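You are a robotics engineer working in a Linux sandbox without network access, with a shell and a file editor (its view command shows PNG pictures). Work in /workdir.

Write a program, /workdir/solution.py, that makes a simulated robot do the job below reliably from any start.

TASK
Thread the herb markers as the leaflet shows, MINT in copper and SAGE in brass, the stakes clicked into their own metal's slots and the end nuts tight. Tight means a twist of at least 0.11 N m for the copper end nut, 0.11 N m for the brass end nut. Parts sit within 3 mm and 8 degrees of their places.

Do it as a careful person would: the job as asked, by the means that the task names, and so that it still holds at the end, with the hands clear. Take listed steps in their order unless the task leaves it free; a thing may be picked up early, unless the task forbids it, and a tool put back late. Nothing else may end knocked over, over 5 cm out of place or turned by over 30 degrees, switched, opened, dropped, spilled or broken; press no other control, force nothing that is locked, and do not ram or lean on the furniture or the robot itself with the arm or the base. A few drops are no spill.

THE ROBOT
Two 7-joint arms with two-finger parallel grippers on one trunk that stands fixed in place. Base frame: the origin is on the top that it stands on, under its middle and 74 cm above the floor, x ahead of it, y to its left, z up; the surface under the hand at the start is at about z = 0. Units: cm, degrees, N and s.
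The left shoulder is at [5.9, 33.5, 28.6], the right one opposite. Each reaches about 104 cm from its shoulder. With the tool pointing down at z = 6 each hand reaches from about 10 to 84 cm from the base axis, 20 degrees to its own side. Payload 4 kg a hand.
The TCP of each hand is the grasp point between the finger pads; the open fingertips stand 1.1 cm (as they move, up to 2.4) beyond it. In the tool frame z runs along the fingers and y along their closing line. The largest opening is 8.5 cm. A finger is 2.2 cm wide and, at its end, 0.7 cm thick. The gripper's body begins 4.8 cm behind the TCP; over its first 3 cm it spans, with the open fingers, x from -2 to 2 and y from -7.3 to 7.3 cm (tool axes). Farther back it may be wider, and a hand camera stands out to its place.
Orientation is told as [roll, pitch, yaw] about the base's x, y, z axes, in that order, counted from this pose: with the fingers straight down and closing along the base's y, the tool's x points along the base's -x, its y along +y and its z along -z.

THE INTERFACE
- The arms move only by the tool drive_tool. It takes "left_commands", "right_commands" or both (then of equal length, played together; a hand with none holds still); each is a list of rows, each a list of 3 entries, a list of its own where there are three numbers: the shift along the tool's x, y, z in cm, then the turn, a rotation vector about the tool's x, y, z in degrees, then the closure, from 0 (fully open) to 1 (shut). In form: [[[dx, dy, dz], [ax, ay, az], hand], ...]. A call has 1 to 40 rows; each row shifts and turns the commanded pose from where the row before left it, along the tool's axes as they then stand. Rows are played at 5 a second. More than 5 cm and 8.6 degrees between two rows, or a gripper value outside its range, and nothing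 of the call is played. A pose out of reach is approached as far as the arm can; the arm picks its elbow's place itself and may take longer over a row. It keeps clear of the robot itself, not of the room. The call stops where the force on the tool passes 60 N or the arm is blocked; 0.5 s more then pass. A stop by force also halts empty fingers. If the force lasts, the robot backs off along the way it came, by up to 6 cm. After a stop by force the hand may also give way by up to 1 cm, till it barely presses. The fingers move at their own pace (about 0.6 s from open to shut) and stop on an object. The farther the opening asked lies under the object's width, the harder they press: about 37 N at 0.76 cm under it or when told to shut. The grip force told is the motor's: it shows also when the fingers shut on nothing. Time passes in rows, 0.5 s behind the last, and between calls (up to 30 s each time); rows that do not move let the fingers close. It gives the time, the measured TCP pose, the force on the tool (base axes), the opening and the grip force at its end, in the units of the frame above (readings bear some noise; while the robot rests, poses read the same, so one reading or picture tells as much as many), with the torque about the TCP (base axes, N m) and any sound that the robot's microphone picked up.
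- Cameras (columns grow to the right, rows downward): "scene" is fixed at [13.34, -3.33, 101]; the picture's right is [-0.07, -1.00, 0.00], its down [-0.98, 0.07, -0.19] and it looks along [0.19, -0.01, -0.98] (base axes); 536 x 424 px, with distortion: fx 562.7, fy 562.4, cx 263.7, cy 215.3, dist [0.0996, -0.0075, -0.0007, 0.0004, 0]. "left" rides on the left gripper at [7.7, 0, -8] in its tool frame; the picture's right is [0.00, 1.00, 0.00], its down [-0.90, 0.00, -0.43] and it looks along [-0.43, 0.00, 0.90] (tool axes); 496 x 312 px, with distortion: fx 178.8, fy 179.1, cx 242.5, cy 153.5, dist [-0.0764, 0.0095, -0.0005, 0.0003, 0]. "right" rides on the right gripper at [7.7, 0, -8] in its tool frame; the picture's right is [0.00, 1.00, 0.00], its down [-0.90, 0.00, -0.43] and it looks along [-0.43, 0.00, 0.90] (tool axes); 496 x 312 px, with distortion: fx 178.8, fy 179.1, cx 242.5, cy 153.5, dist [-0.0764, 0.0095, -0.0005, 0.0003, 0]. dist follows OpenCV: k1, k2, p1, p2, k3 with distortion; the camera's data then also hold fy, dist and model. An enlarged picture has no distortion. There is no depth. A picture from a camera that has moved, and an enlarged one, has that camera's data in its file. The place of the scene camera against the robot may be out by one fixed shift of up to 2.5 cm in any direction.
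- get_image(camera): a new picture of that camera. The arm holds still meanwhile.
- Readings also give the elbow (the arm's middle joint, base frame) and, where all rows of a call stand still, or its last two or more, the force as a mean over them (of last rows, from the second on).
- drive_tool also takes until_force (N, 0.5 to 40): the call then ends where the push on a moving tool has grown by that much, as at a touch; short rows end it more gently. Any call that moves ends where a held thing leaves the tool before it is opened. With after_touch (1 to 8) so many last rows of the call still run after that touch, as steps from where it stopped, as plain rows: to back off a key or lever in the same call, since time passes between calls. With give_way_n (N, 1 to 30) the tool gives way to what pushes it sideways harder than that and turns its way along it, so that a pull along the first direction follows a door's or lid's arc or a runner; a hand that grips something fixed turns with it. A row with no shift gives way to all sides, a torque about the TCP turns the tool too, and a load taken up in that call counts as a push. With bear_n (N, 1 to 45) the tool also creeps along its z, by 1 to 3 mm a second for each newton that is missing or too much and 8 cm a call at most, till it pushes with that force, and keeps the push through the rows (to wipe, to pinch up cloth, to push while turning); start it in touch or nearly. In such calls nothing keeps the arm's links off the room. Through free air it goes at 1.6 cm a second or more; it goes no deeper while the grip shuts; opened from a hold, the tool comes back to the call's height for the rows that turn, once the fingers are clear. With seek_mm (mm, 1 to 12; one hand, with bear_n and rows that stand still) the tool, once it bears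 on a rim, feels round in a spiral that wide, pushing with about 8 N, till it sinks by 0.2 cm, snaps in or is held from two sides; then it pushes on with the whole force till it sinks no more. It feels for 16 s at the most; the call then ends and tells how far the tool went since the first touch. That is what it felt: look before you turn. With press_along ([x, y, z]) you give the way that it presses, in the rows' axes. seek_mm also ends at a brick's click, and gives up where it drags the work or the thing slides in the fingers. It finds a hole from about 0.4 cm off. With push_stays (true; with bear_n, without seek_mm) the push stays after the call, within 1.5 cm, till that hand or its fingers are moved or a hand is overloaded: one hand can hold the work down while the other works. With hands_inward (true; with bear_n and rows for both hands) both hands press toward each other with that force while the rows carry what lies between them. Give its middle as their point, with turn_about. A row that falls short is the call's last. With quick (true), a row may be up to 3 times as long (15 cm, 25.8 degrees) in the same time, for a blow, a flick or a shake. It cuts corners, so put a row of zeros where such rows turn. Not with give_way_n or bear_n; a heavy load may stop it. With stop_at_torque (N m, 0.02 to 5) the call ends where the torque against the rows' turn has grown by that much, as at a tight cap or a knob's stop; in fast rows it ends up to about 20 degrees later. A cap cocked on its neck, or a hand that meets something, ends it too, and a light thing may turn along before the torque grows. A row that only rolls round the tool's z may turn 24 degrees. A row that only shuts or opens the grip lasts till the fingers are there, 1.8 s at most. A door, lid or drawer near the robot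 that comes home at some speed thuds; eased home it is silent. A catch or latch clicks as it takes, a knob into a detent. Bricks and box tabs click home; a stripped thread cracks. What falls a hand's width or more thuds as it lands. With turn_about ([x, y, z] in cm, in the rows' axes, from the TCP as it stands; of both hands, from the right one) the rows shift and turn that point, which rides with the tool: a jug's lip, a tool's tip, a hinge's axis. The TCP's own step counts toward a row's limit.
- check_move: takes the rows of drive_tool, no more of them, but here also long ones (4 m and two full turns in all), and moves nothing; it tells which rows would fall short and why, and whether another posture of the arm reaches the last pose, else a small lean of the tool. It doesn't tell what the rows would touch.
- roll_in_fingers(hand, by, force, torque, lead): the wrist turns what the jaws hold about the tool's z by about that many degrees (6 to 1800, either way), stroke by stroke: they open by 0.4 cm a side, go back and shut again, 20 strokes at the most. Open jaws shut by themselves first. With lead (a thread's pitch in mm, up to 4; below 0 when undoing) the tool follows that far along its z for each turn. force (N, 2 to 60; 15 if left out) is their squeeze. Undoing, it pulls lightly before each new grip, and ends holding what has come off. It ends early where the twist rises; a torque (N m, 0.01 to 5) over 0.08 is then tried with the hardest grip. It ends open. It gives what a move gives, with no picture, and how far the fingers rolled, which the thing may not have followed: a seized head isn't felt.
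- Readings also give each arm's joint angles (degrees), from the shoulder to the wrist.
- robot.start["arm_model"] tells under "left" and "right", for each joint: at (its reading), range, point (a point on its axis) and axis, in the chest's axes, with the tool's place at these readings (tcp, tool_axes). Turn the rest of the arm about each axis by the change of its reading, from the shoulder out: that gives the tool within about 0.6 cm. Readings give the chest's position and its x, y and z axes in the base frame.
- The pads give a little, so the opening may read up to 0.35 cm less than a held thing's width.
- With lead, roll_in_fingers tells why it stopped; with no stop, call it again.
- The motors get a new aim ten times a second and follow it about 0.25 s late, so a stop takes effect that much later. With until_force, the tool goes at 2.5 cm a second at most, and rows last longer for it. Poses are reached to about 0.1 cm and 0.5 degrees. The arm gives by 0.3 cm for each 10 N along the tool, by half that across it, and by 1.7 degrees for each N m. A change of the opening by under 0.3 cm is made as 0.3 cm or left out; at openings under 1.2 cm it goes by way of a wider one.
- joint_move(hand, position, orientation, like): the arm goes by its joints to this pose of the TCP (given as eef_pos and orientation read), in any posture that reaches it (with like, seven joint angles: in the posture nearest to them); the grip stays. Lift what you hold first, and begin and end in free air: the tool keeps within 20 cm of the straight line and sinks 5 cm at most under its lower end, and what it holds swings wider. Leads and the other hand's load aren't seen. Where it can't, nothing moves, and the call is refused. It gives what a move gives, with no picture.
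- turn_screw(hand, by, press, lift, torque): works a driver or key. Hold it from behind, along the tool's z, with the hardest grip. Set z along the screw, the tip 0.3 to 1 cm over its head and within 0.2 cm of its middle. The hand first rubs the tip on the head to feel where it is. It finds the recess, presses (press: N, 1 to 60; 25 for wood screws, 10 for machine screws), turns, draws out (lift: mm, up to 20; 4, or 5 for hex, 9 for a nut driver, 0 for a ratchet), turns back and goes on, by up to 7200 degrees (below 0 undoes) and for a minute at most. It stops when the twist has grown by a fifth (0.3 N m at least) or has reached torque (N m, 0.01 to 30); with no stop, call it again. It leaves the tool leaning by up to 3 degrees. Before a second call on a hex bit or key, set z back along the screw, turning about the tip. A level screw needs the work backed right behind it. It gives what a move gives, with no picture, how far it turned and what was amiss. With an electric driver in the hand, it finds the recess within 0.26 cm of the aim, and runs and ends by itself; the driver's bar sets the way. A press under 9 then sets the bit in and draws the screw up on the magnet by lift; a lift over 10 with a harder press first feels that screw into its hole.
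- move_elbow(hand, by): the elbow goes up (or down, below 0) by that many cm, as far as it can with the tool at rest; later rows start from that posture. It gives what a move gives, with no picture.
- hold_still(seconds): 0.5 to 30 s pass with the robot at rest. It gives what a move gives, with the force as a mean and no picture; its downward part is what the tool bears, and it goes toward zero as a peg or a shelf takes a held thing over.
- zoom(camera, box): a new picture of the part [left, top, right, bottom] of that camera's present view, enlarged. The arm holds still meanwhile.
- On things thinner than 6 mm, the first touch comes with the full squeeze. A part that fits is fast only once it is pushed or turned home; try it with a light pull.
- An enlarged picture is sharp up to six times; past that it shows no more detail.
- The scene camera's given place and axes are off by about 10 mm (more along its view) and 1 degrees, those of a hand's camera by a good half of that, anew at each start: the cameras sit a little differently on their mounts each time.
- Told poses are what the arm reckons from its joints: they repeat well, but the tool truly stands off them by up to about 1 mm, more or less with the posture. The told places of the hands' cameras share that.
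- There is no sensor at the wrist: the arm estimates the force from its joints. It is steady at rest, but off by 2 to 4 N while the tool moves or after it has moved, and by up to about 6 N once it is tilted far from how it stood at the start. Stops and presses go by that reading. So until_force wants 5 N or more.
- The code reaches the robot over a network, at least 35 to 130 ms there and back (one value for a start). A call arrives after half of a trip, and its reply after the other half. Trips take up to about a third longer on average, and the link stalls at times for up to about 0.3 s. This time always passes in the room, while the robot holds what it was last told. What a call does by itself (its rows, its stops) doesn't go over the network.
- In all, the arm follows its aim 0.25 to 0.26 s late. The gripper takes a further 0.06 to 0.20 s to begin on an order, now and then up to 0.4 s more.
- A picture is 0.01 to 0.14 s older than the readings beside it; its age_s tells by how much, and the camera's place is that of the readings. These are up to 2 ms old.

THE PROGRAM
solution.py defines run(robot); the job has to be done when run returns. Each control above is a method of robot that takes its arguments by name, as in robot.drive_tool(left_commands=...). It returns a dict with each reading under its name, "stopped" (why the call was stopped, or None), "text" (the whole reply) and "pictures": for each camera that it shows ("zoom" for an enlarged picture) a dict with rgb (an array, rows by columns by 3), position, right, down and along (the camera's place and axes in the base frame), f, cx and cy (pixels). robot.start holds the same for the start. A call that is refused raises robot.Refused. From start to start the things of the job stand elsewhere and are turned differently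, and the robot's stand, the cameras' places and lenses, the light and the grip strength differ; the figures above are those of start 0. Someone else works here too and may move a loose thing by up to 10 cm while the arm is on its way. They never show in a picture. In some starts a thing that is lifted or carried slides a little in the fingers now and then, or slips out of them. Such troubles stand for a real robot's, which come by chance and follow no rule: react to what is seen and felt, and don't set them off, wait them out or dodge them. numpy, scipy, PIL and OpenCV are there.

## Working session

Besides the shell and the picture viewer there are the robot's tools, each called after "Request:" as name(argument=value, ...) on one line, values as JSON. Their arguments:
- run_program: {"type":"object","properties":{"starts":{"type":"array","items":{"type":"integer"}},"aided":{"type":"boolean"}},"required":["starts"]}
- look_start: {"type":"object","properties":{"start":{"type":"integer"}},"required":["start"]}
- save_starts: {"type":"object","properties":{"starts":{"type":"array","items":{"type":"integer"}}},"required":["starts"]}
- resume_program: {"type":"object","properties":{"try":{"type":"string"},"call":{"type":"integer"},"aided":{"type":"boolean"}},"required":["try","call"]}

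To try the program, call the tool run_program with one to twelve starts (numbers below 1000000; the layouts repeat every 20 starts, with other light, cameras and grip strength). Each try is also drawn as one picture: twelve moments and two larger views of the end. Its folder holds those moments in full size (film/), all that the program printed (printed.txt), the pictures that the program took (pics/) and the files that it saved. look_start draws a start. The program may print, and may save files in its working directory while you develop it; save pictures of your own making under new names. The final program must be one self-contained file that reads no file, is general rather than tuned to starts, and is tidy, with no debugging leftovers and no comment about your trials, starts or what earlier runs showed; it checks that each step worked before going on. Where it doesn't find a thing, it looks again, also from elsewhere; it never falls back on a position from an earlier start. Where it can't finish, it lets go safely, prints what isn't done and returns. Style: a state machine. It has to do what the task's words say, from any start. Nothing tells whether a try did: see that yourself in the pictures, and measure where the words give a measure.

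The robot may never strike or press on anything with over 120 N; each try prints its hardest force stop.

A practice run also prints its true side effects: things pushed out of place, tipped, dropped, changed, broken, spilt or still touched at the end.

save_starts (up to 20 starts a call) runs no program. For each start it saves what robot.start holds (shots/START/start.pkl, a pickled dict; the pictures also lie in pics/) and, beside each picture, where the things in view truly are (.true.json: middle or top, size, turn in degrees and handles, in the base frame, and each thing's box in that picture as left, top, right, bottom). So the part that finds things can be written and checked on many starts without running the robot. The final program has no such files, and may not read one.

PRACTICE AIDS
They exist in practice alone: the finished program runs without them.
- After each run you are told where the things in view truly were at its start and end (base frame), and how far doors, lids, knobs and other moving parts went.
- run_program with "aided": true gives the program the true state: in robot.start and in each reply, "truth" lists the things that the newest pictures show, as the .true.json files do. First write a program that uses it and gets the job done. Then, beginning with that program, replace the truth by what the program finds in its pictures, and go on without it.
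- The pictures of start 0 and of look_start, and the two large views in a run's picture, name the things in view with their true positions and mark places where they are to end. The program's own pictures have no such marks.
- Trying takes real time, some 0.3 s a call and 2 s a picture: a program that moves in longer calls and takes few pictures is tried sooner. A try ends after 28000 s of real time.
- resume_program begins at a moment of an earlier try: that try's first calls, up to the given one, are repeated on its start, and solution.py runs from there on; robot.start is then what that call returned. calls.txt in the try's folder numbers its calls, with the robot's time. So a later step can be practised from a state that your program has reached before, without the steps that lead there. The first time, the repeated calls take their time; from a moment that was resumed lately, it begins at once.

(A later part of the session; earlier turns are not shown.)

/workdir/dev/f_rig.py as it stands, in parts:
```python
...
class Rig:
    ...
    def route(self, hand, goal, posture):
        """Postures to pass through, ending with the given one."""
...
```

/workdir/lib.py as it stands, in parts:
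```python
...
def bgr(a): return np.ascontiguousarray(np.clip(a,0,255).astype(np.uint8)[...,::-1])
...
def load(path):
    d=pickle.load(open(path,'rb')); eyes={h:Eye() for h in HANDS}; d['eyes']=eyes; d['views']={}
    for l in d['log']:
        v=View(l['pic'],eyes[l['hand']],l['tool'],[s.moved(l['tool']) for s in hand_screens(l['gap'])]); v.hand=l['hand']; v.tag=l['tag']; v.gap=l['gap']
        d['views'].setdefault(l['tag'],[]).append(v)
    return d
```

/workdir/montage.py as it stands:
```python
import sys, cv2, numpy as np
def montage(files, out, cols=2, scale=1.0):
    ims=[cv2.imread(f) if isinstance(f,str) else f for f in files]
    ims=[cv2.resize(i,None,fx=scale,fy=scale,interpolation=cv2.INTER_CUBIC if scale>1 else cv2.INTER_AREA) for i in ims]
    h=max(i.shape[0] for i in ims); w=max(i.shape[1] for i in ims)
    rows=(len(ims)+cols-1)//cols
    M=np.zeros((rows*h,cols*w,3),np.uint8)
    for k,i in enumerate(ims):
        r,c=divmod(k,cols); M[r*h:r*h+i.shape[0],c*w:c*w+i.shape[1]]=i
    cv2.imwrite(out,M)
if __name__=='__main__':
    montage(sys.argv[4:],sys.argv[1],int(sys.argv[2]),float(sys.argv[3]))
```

Request:
run_program(starts=[0,1,2,4,5,6,7,8,9], aided=true)

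```text
start 0: the program ran to its end; ended at 182 s after 101 calls; force stops 0; side effects: none; picture: runs/007_start0/film.png
truly, at the start (base frame, cm): threading jig middle [38.7, -6.2, 3.7], turned 1.0 degrees; round glass bead middle [48.5, -35.2, 1.4], turned 125.0 degrees; teal letter bead middle [38.1, 18.9, 1.7], turned 172.0 degrees; pink letter bead middle [31.5, 16.4, 1.7], turned 53.0 degrees; yellow letter bead middle [33.8, 6.4, 1.3], turned 43.0 degrees; red letter bead middle [28.1, 22.8, 1.7], turned 85.0 degrees; round glass bead middle [37.9, -18.6, 0.6], turned -98.0 degrees; blue letter bead middle [46.9, 6.8, 0.9], turned 118.0 degrees; green letter bead middle [32.1, 11.6, 1.7], turned -154.0 degrees; orange letter bead middle [36.8, 15.0, 1.7], turned -122.0 degrees; purple letter bead middle [34.5, 27.4, 1.7], turned 97.0 degrees; copper marker stake middle [38.0, -23.5, 2.8], turned -90.0 degrees; copper end nut middle [43.4, -18.7, 0.9], turned -30.0 degrees; brass marker stake middle [38.0, -29.0, 2.8], turned -90.0 degrees; brass end nut middle [25.5, -29.9, 0.9], turned 120.0 degrees; white letter bead middle [42.4, 15.9, 1.7], turned -87.0 degrees
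truly, at the end (base frame, cm): threading jig middle [38.7, -6.2, 3.7], turned 1.0 degrees; round glass bead middle [48.5, -35.2, 1.4], turned 125.0 degrees; teal letter bead middle [38.1, 18.9, 1.7], turned 172.0 degrees; pink letter bead middle [31.5, 16.4, 1.7], turned 53.0 degrees; yellow letter bead middle [33.8, 6.4, 1.3], turned 43.0 degrees; red letter bead middle [28.1, 22.8, 1.7], turned 85.0 degrees; round glass bead middle [37.9, -18.6, 0.6], turned -98.0 degrees; blue letter bead middle [46.9, 6.8, 0.9], turned 118.0 degrees; green letter bead middle [32.1, 11.6, 1.7], turned -154.0 degrees; orange letter bead middle [36.8, 15.0, 1.7], turned -122.0 degrees; purple letter bead middle [34.5, 27.4, 1.7], turned 97.0 degrees; copper marker stake middle [38.0, -23.5, 2.8], turned -90.0 degrees; copper end nut middle [43.4, -18.7, 0.9], turned -30.0 degrees; brass marker stake middle [38.0, -29.0, 2.8], turned -90.0 degrees; brass end nut middle [25.5, -29.9, 0.9], turned 120.0 degrees; green bead board middle [37.9, -30.0, 1.3], turned -90.0 degrees
real 150.83490109443665

start 1: the program ran to its end; ended at 223 s after 100 calls; force stops 0; side effects: none; picture: runs/007_start1/film.png
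truly, at the start (base frame, cm): threading jig middle [27.6, -6.2, 3.7], turned 82.0 degrees; round glass bead middle [21.2, -33.1, 1.4], turned 96.0 degrees; teal letter bead middle [22.9, 29.2, 1.7], turned 6.0 degrees; pink letter bead middle [29.2, 10.3, 1.7], turned -99.0 degrees; yellow letter bead middle [20.7, 13.2, 1.7], turned -41.0 degrees; red letter bead middle [15.1, 29.5, 0.9], turned 77.0 degrees; round glass bead middle [21.1, -18.6, 0.6], turned 133.0 degrees; blue letter bead middle [32.3, 24.9, 1.7], turned 2.0 degrees; green letter bead middle [27.4, 19.3, 1.7], turned 120.0 degrees; orange letter bead middle [18.1, 21.5, 1.7], turned -6.0 degrees; purple letter bead middle [37.3, 23.1, 1.2], turned 24.0 degrees; copper marker stake middle [28.0, -23.5, 2.8], turned -90.0 degrees; copper end nut middle [35.5, -33.6, 1.7], turned -143.0 degrees; brass marker stake middle [28.0, -29.0, 2.8], turned -90.0 degrees; brass end nut middle [25.6, -38.4, 1.7], turned -51.0 degrees; leaflet middle [52.4, 4.5, 13.3], turned -89.0 degrees
truly, at the end (base frame, cm): threading jig middle [27.6, -6.2, 3.7], turned 82.0 degrees; round glass bead middle [21.2, -33.1, 1.4], turned 96.0 degrees; teal letter bead middle [22.9, 29.2, 1.7], turned 6.0 degrees; pink letter bead middle [29.2, 10.3, 1.7], turned -99.0 degrees; yellow letter bead middle [20.7, 13.2, 1.7], turned -41.0 degrees; red letter bead middle [15.1, 29.5, 0.9], turned 77.0 degrees; round glass bead middle [21.1, -18.6, 0.6], turned 133.0 degrees; blue letter bead middle [32.3, 24.9, 1.7], turned 2.0 degrees; green letter bead middle [27.4, 19.3, 1.7], turned 120.0 degrees; orange letter bead middle [18.1, 21.5, 1.7], turned -6.0 degrees; purple letter bead middle [37.3, 23.1, 1.2], turned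 24.0 degrees; copper marker stake middle [28.0, -23.5, 2.8], turned -90.0 degrees; copper end nut middle [35.5, -33.6, 1.7], turned -143.0 degrees; brass marker stake middle [28.0, -29.0, 2.8], turned -90.0 degrees; brass end nut middle [25.6, -38.4, 1.7], turned -51.0 degrees; green bead board middle [27.9, -30.0, 1.3], turned -90.0 degrees
left -180 25 the left arm cannot reach its goal
real 184.43856239318848

start 2: the program crashed; ended at 8 s after 4 calls; force stops 0; side effects: none; picture: runs/007_start2/film.png
truly, at the start (base frame, cm): threading jig middle [23.5, -5.4, 3.7], turned -136.0 degrees; round glass bead middle [18.8, -33.2, 1.4], turned 25.0 degrees; teal letter bead middle [33.6, 20.0, 0.9], turned 70.0 degrees; pink letter bead middle [20.2, 19.5, 1.7], turned -95.0 degrees; yellow letter bead middle [28.5, 25.7, 1.7], turned -163.0 degrees; red letter bead middle [25.2, 21.1, 1.7], turned -96.0 degrees; round glass bead middle [16.7, -39.8, 1.4], turned -180.0 degrees; blue letter bead middle [13.6, 10.0, 1.7], turned -137.0 degrees; green letter bead middle [24.1, 30.9, 1.2], turned -161.0 degrees; orange letter bead middle [22.0, 14.9, 1.7], turned -117.0 degrees; purple letter bead middle [11.7, 13.6, 0.9], turned -4.0 degrees; copper marker stake middle [23.0, -23.5, 2.8], turned -90.0 degrees; copper end nut middle [20.8, -38.3, 1.7], turned 6.0 degrees; brass marker stake middle [23.0, -29.0, 2.8], turned -90.0 degrees; brass end nut middle [21.1, -18.0, 0.8], turned -11.0 degrees; leaflet middle [46.8, -0.1, 13.3], turned -90.0 degrees
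truly, at the end (base frame, cm): threading jig middle [23.5, -5.4, 3.7], turned -136.0 degrees; round glass bead middle [18.8, -33.2, 1.4], turned 25.0 degrees; teal letter bead middle [33.6, 20.0, 0.9], turned 70.0 degrees; pink letter bead middle [20.2, 19.5, 1.7], turned -95.0 degrees; yellow letter bead middle [28.5, 25.7, 1.7], turned -163.0 degrees; red letter bead middle [25.2, 21.1, 1.7], turned -96.0 degrees; round glass bead middle [16.7, -39.8, 1.4], turned -180.0 degrees; blue letter bead middle [13.6, 10.0, 1.7], turned -137.0 degrees; green letter bead middle [24.1, 30.9, 1.2], turned -161.0 degrees; orange letter bead middle [22.0, 14.9, 1.7], turned -117.0 degrees; purple letter bead middle [11.7, 13.6, 0.9], turned -4.0 degrees; copper marker stake middle [23.0, -23.5, 2.8], turned -90.0 degrees; copper end nut middle [20.8, -38.3, 1.7], turned 6.0 degrees; brass marker stake middle [23.0, -29.0, 2.8], turned -90.0 degrees; brass end nut middle [21.1, -18.0, 0.8], turned -11.0 degrees; teal t-shirt middle [28.0, -53.7, 3.2], its own corners (two of the hem, then the upper outer ends) [[28.4, -61.6, 0.1], [27.6, -54.4, 0.1], [37.8, -48.8, 0.1], [20.3, -59.2, 0.1]], the middle of its top edge [30.2, -45.3, 0.5], 20% lying open
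Traceback (most recent call last):
  File "solution.py", line 526, in run
    c=np.array([30,23*s,0]); rig.travel(h,rig.viewpoint(c,45,0,11)); look('survey',h,c+grid((-21,21),(-30,30),[0]),0)
                             ~~~~~~~~~~^^^^^^^^^^^^^^^^^^^^^^^^^^^^
  File "solution.py", line 477, in travel
    for stop in self.route(hand, goal, posture)[:-1]:
                ~~~~~~~~~~^^^^^^^^^^^^^^^^^^^^^
  File "solution.py", line 462, in route
    raise Setback(f"there is no free way for the {hand} arm")
<run_path>.Setback: there is no free way for the right arm

start 4: the program ran to its end; ended at 217 s after 98 calls; force stops 0; side effects: none; picture: runs/007_start4/film.png
truly, at the start (base frame, cm): threading jig middle [29.8, -10.8, 3.7], turned 164.0 degrees; round glass bead middle [16.1, -23.7, 0.6], turned 12.0 degrees; teal letter bead middle [37.1, 6.6, 0.9], turned -100.0 degrees; pink letter bead middle [26.9, 10.7, 1.7], turned -98.0 degrees; yellow letter bead middle [37.4, 17.9, 0.9], turned 31.0 degrees; red letter bead middle [26.9, 16.4, 1.7], turned -109.0 degrees; round glass bead middle [23.8, -34.5, 1.4], turned -112.0 degrees; blue letter bead middle [21.2, 10.5, 1.7], turned -6.0 degrees; orange letter bead middle [16.9, 11.1, 1.3], turned 49.0 degrees; purple letter bead middle [17.2, 19.2, 1.4], turned -139.0 degrees; copper marker stake middle [28.3, -25.2, 2.8], turned -90.0 degrees; copper end nut middle [34.3, -41.2, 1.7], turned -32.0 degrees; brass marker stake middle [28.3, -30.7, 2.8], turned -90.0 degrees; brass end nut middle [43.0, -34.7, 0.8], turned -145.0 degrees; leaflet middle [52.0, -6.1, 13.3], turned -91.0 degrees; teal t-shirt middle [33.0, -53.7, 3.2], its own corners (two of the hem, then the upper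 outer ends) [[33.4, -61.6, 0.1], [32.6, -54.4, 0.1], [42.8, -48.8, 0.1], [25.3, -59.2, 0.1]], the middle of its top edge [35.2, -45.3, 0.5], 20% lying open
truly, at the end (base frame, cm): threading jig middle [29.8, -10.8, 3.7], turned 164.0 degrees; round glass bead middle [16.1, -23.7, 0.6], turned 12.0 degrees; teal letter bead middle [37.1, 6.6, 0.9], turned -100.0 degrees; pink letter bead middle [26.9, 10.7, 1.7], turned -98.0 degrees; yellow letter bead middle [37.4, 17.9, 0.9], turned 31.0 degrees; red letter bead middle [26.9, 16.4, 1.7], turned -109.0 degrees; round glass bead middle [23.8, -34.5, 1.4], turned -112.0 degrees; blue letter bead middle [21.2, 10.5, 1.7], turned -6.0 degrees; green letter bead middle [20.1, 27.3, 1.7], turned -26.0 degrees; orange letter bead middle [16.9, 11.1, 1.3], turned 49.0 degrees; purple letter bead middle [17.2, 19.2, 1.4], turned -139.0 degrees; copper marker stake middle [28.3, -25.2, 2.8], turned -90.0 degrees; copper end nut middle [34.3, -41.2, 1.7], turned -32.0 degrees; brass marker stake middle [28.3, -30.7, 2.8], turned -90.0 degrees; brass end nut middle [43.0, -34.7, 0.8], turned -145.0 degrees; green bead board middle [28.2, -31.7, 1.3], turned -90.0 degrees
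real 175.30819654464722

start 5: the program ran to its end; ended at 219 s after 97 calls; force stops 0; side effects: none; picture: runs/007_start5/film.png
truly, at the start (base frame, cm): threading jig middle [25.1, -1.9, 3.7], turned -52.0 degrees; round glass bead middle [18.4, -27.7, 1.4], turned -69.0 degrees; teal letter bead middle [28.6, 32.6, 1.7], turned 36.0 degrees; pink letter bead middle [23.7, 34.0, 1.7], turned 62.0 degrees; yellow letter bead middle [24.4, 14.7, 1.7], turned -157.0 degrees; red letter bead middle [38.1, 16.5, 0.9], turned -71.0 degrees; round glass bead middle [15.6, -15.9, 0.9], turned 90.0 degrees; blue letter bead middle [17.5, 11.2, 0.9], turned -144.0 degrees; green letter bead middle [16.4, 19.5, 0.9], turned -62.0 degrees; orange letter bead middle [20.9, 23.7, 1.7], turned 125.0 degrees; purple letter bead middle [19.4, 14.9, 1.7], turned -108.0 degrees; copper marker stake middle [28.0, -18.5, 2.8], turned -90.0 degrees; copper end nut middle [29.1, -36.6, 0.8], turned -177.0 degrees; brass marker stake middle [28.0, -24.0, 2.8], turned -90.0 degrees; brass end nut middle [22.0, -33.4, 1.7], turned 75.0 degrees; leaflet middle [51.9, 1.6, 13.3], turned -91.0 degrees
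truly, at the end (base frame, cm): threading jig middle [25.1, -1.9, 3.7], turned -52.0 degrees; round glass bead middle [18.4, -27.7, 1.4], turned -69.0 degrees; teal letter bead middle [28.6, 32.6, 1.7], turned 36.0 degrees; pink letter bead middle [23.7, 34.0, 1.7], turned 62.0 degrees; yellow letter bead middle [24.4, 14.7, 1.7], turned -157.0 degrees; red letter bead middle [38.1, 16.5, 0.9], turned -71.0 degrees; round glass bead middle [15.6, -15.9, 0.9], turned 90.0 degrees; blue letter bead middle [17.5, 11.2, 0.9], turned -144.0 degrees; green letter bead middle [16.4, 19.5, 0.9], turned -62.0 degrees; orange letter bead middle [20.9, 23.7, 1.7], turned 125.0 degrees; purple letter bead middle [19.4, 14.9, 1.7], turned -108.0 degrees; copper marker stake middle [28.0, -18.5, 2.8], turned -90.0 degrees; copper end nut middle [29.1, -36.6, 0.8], turned -177.0 degrees; brass marker stake middle [28.0, -24.0, 2.8], turned -90.0 degrees; brass end nut middle [22.0, -33.4, 1.7], turned 75.0 degrees; teal t-shirt middle [33.0, -48.7, 3.2], its own corners (two of the hem, then the upper outer ends) [[33.4, -56.6, 0.1], [32.6, -49.4, 0.1], [42.8, -43.8, 0.1], [25.3, -54.2, 0.1]], the middle of its top edge [35.2, -40.3, 0.5], 20% lying open
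left -180 25 room
real 176.21080923080444

start 6: the program ran to its end; ended at 194 s after 101 calls; force stops 0; side effects: none; picture: runs/007_start6/film.png
truly, at the start (base frame, cm): threading jig middle [35.1, -7.4, 3.7], turned -97.0 degrees; round glass bead middle [34.7, -39.4, 1.4], turned -30.0 degrees; teal letter bead middle [31.4, 26.1, 1.7], turned -124.0 degrees; pink letter bead middle [21.7, 14.7, 0.9], turned 72.0 degrees; yellow letter bead middle [42.9, 10.8, 0.9], turned -80.0 degrees; red letter bead middle [31.4, 5.5, 0.9], turned -33.0 degrees; round glass bead middle [20.1, -25.3, 0.9], turned 77.0 degrees; blue letter bead middle [25.3, 6.3, 0.9], turned -170.0 degrees; green letter bead middle [34.6, 31.0, 0.9], turned -56.0 degrees; orange letter bead middle [24.2, 28.6, 1.7], turned 155.0 degrees; purple letter bead middle [25.7, 13.9, 1.7], turned 1.0 degrees; copper marker stake middle [33.0, -23.5, 2.8], turned -90.0 degrees; copper end nut middle [30.0, -32.4, 1.7], turned -75.0 degrees; brass marker stake middle [33.0, -29.0, 2.8], turned -90.0 degrees; brass end nut middle [42.1, -39.9, 1.7], turned -104.0 degrees; leaflet middle [56.1, 0.9, 13.3], turned -91.0 degrees
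truly, at the end (base frame, cm): threading jig middle [35.1, -7.4, 3.7], turned -97.0 degrees; round glass bead middle [34.7, -39.4, 1.4], turned -30.0 degrees; teal letter bead middle [31.4, 26.1, 1.7], turned -124.0 degrees; pink letter bead middle [21.7, 14.7, 0.9], turned 72.0 degrees; yellow letter bead middle [42.9, 10.8, 0.9], turned -80.0 degrees; red letter bead middle [31.4, 5.5, 0.9], turned -33.0 degrees; round glass bead middle [20.1, -25.3, 0.9], turned 77.0 degrees; blue letter bead middle [25.3, 6.3, 0.9], turned -170.0 degrees; green letter bead middle [34.6, 31.0, 0.9], turned -56.0 degrees; orange letter bead middle [24.2, 28.6, 1.7], turned 155.0 degrees; purple letter bead middle [25.7, 13.9, 1.7], turned 1.0 degrees; copper marker stake middle [33.0, -23.5, 2.8], turned -90.0 degrees; copper end nut middle [30.0, -32.4, 1.7], turned -75.0 degrees; brass marker stake middle [33.0, -29.0, 2.8], turned -90.0 degrees; brass end nut middle [42.1, -39.9, 1.7], turned -104.0 degrees; green bead board middle [32.9, -30.0, 1.3], turned -90.0 degrees
real 158.26074361801147

start 7: the program ran to its end; ended at 182 s after 101 calls; force stops 0; side effects: none; picture: runs/007_start7/film.png
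truly, at the start (base frame, cm): threading jig middle [39.2, 0.6, 3.7], turned -156.0 degrees; round glass bead middle [43.8, -13.9, 0.6], turned 57.0 degrees; teal letter bead middle [45.7, 24.4, 1.7], turned -138.0 degrees; pink letter bead middle [26.6, 21.3, 0.9], turned 84.0 degrees; yellow letter bead middle [31.7, 15.8, 1.7], turned -78.0 degrees; red letter bead middle [27.6, 13.3, 1.4], turned -122.0 degrees; round glass bead middle [35.4, -15.0, 0.9], turned 177.0 degrees; blue letter bead middle [39.3, 9.8, 0.9], turned 13.0 degrees; green letter bead middle [38.7, 29.6, 1.7], turned -166.0 degrees; orange letter bead middle [34.5, 22.6, 1.7], turned 17.0 degrees; purple letter bead middle [34.6, 32.9, 1.7], turned 88.0 degrees; copper marker stake middle [38.6, -19.4, 2.8], turned -90.0 degrees; copper end nut middle [26.2, -18.3, 0.9], turned -3.0 degrees; brass marker stake middle [38.6, -24.9, 2.8], turned -90.0 degrees; brass end nut middle [42.5, -28.9, 1.7], turned 168.0 degrees; white letter bead middle [43.1, 20.2, 1.7], turned -88.0 degrees
truly, at the end (base frame, cm): threading jig middle [39.2, 0.6, 3.7], turned -156.0 degrees; round glass bead middle [43.8, -13.9, 0.6], turned 57.0 degrees; teal letter bead middle [45.7, 24.4, 1.7], turned -138.0 degrees; pink letter bead middle [26.6, 21.3, 0.9], turned 84.0 degrees; yellow letter bead middle [31.7, 15.8, 1.7], turned -78.0 degrees; red letter bead middle [27.6, 13.3, 1.4], turned -122.0 degrees; round glass bead middle [35.4, -15.0, 0.9], turned 177.0 degrees; blue letter bead middle [39.3, 9.8, 0.9], turned 13.0 degrees; green letter bead middle [38.7, 29.6, 1.7], turned -166.0 degrees; orange letter bead middle [34.5, 22.6, 1.7], turned 17.0 degrees; purple letter bead middle [34.6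, 32.9, 1.7], turned 88.0 degrees; copper marker stake middle [38.6, -19.4, 2.8], turned -90.0 degrees; copper end nut middle [26.2, -18.3, 0.9], turned -3.0 degrees; brass marker stake middle [38.6, -24.9, 2.8], turned -90.0 degrees; brass end nut middle [42.5, -28.9, 1.7], turned 168.0 degrees; teal t-shirt middle [43.0, -48.7, 3.2], its own corners (two of the hem, then the upper outer ends) [[43.5, -56.6, 0.1], [42.6, -49.4, 0.1], [52.8, -43.7, 0.1], [35.3, -54.2, 0.1]], the middle of its top edge [45.2, -40.3, 0.5], 20% lying open
real 147.27956199645996

start 8: the program ran to its end; ended at 228 s after 102 calls; force stops 0; side effects: none; picture: runs/007_start8/film.png
truly, at the start (base frame, cm): threading jig middle [29.5, 7.5, 3.7], turned -14.0 degrees; teal letter bead middle [16.4, 40.2, 0.9], turned -98.0 degrees; pink letter bead middle [19.6, 19.0, 1.7], turned -9.0 degrees; yellow letter bead middle [24.2, 24.8, 1.7], turned -53.0 degrees; red letter bead middle [28.1, 20.3, 1.7], turned -84.0 degrees; round glass bead middle [37.2, -9.3, 0.9], turned -177.0 degrees; blue letter bead middle [15.3, 26.5, 0.9], turned -113.0 degrees; green letter bead middle [26.5, 36.1, 1.7], turned 69.0 degrees; orange letter bead middle [36.5, 16.5, 0.9], turned -164.0 degrees; purple letter bead middle [23.0, 37.3, 1.7], turned -162.0 degrees; copper marker stake middle [28.0, -13.5, 2.8], turned -90.0 degrees; copper end nut middle [26.6, -31.1, 0.9], turned -137.0 degrees; brass marker stake middle [28.0, -19.0, 2.8], turned -90.0 degrees; brass end nut middle [39.8, -15.3, 0.9], turned -104.0 degrees; leaflet middle [52.7, 11.4, 13.3], turned -89.0 degrees; grey letter bead middle [32.4, 20.7, 1.7], turned -80.0 degrees
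truly, at the end (base frame, cm): threading jig middle [29.5, 7.5, 3.7], turned -14.0 degrees; round glass bead middle [17.1, -22.2, 1.4], turned 39.0 degrees; teal letter bead middle [16.4, 40.2, 0.9], turned -98.0 degrees; pink letter bead middle [19.6, 19.0, 1.7], turned -9.0 degrees; yellow letter bead middle [24.2, 24.8, 1.7], turned -53.0 degrees; red letter bead middle [28.1, 20.3, 1.7], turned -84.0 degrees; round glass bead middle [37.2, -9.3, 0.9], turned -177.0 degrees; blue letter bead middle [15.3, 26.5, 0.9], turned -113.0 degrees; green letter bead middle [26.5, 36.1, 1.7], turned 69.0 degrees; orange letter bead middle [36.5, 16.5, 0.9], turned -164.0 degrees; purple letter bead middle [23.0, 37.3, 1.7], turned -162.0 degrees; copper marker stake middle [28.0, -13.5, 2.8], turned -90.0 degrees; copper end nut middle [26.6, -31.1, 0.9], turned -137.0 degrees; brass marker stake middle [28.0, -19.0, 2.8], turned -90.0 degrees; brass end nut middle [39.8, -15.3, 0.9], turned -104.0 degrees; teal t-shirt middle [33.0, -43.7, 3.2], its own corners (two of the hem, then the upper outer ends) [[33.5, -51.6, 0.1], [32.6, -44.4, 0.1], [42.8, -38.7, 0.1], [25.3, -49.2, 0.1]], the middle of its top edge [35.2, -35.3, 0.5], 20% lying open
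right -180 25 room
real 177.3761727809906

start 9: the program ran to its end; ended at 220 s after 101 calls; force stops 0; side effects: none; picture: runs/007_start9/film.png
truly, at the start (base frame, cm): threading jig middle [28.9, -2.1, 3.7], turned -19.0 degrees; teal letter bead middle [16.5, 28.6, 1.2], turned 126.0 degrees; pink letter bead middle [23.3, 28.4, 1.7], turned -91.0 degrees; yellow letter bead middle [18.3, 16.1, 1.7], turned 53.0 degrees; red letter bead middle [16.7, 20.0, 1.2], turned 0.0 degrees; round glass bead middle [39.3, -41.1, 0.6], turned 166.0 degrees; blue letter bead middle [27.8, 12.6, 1.7], turned 16.0 degrees; green letter bead middle [28.3, 16.3, 1.7], turned 27.0 degrees; orange letter bead middle [23.8, 22.7, 1.7], turned 26.0 degrees; purple letter bead middle [22.2, 17.1, 1.7], turned -36.0 degrees; copper marker stake middle [28.0, -23.5, 2.8], turned -90.0 degrees; copper end nut middle [28.4, -37.9, 1.7], turned 14.0 degrees; brass marker stake middle [28.0, -29.0, 2.8], turned -90.0 degrees; brass end nut middle [23.0, -33.1, 1.7], turned 116.0 degrees; leaflet middle [53.1, -7.7, 13.3], turned -90.0 degrees; grey letter bead middle [32.4, 10.7, 1.7], turned -80.0 degrees
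truly, at the end (base frame, cm): threading jig middle [28.9, -2.1, 3.7], turned -19.0 degrees; round glass bead middle [17.3, -19.3, 1.0], turned -178.0 degrees; teal letter bead middle [16.5, 28.6, 1.2], turned 126.0 degrees; pink letter bead middle [23.3, 28.4, 1.7], turned -91.0 degrees; yellow letter bead middle [18.3, 16.1, 1.7], turned 53.0 degrees; red letter bead middle [16.7, 20.0, 1.2], turned 0.0 degrees; round glass bead middle [39.3, -41.1, 0.6], turned 166.0 degrees; blue letter bead middle [27.8, 12.6, 1.7], turned 16.0 degrees; green letter bead middle [28.3, 16.3, 1.7], turned 27.0 degrees; orange letter bead middle [23.8, 22.7, 1.7], turned 26.0 degrees; purple letter bead middle [22.2, 17.1, 1.7], turned -36.0 degrees; copper marker stake middle [28.0, -23.5, 2.8], turned -90.0 degrees; copper end nut middle [28.4, -37.9, 1.7], turned 14.0 degrees; brass marker stake middle [28.0, -29.0, 2.8], turned -90.0 degrees; brass end nut middle [23.0, -33.1, 1.7], turned 116.0 degrees; green bead board middle [27.9, -30.0, 1.3], turned -90.0 degrees
left -180 25 the left arm cannot reach its goal
real 179.0510926246643
```

```bash
cd /workdir; ls runs; df -h . | tail -1
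```

```text
002_start0
003_start3
004_start3
005_start3
006_start3
007_start0
007_start1
007_start2
007_start4
007_start5
007_start6
007_start7
007_start8
007_start9
/dev/vda        252G  1.7G   80G   3% /
```

```bash
cd /workdir
mkdir -p data; cp runs/006_start3/log.pkl data/3.pkl; for s in 0 1 4 5 6 7 8 9; do cp runs/007_start$s/log.pkl data/$s.pkl; done
python3 - <<'E'
from lib import *
ims=[]
for s in (0,4,6,8,9):
    d=load(f'data/{s}.pkl')
    ims+=[bgr(v.rgb) for v in d['views']['survey']]+[bgr(d['views']['jig'][1].rgb)]
montage(ims,'v/m.png',3,.9)
E
```

```text
(no output)
```

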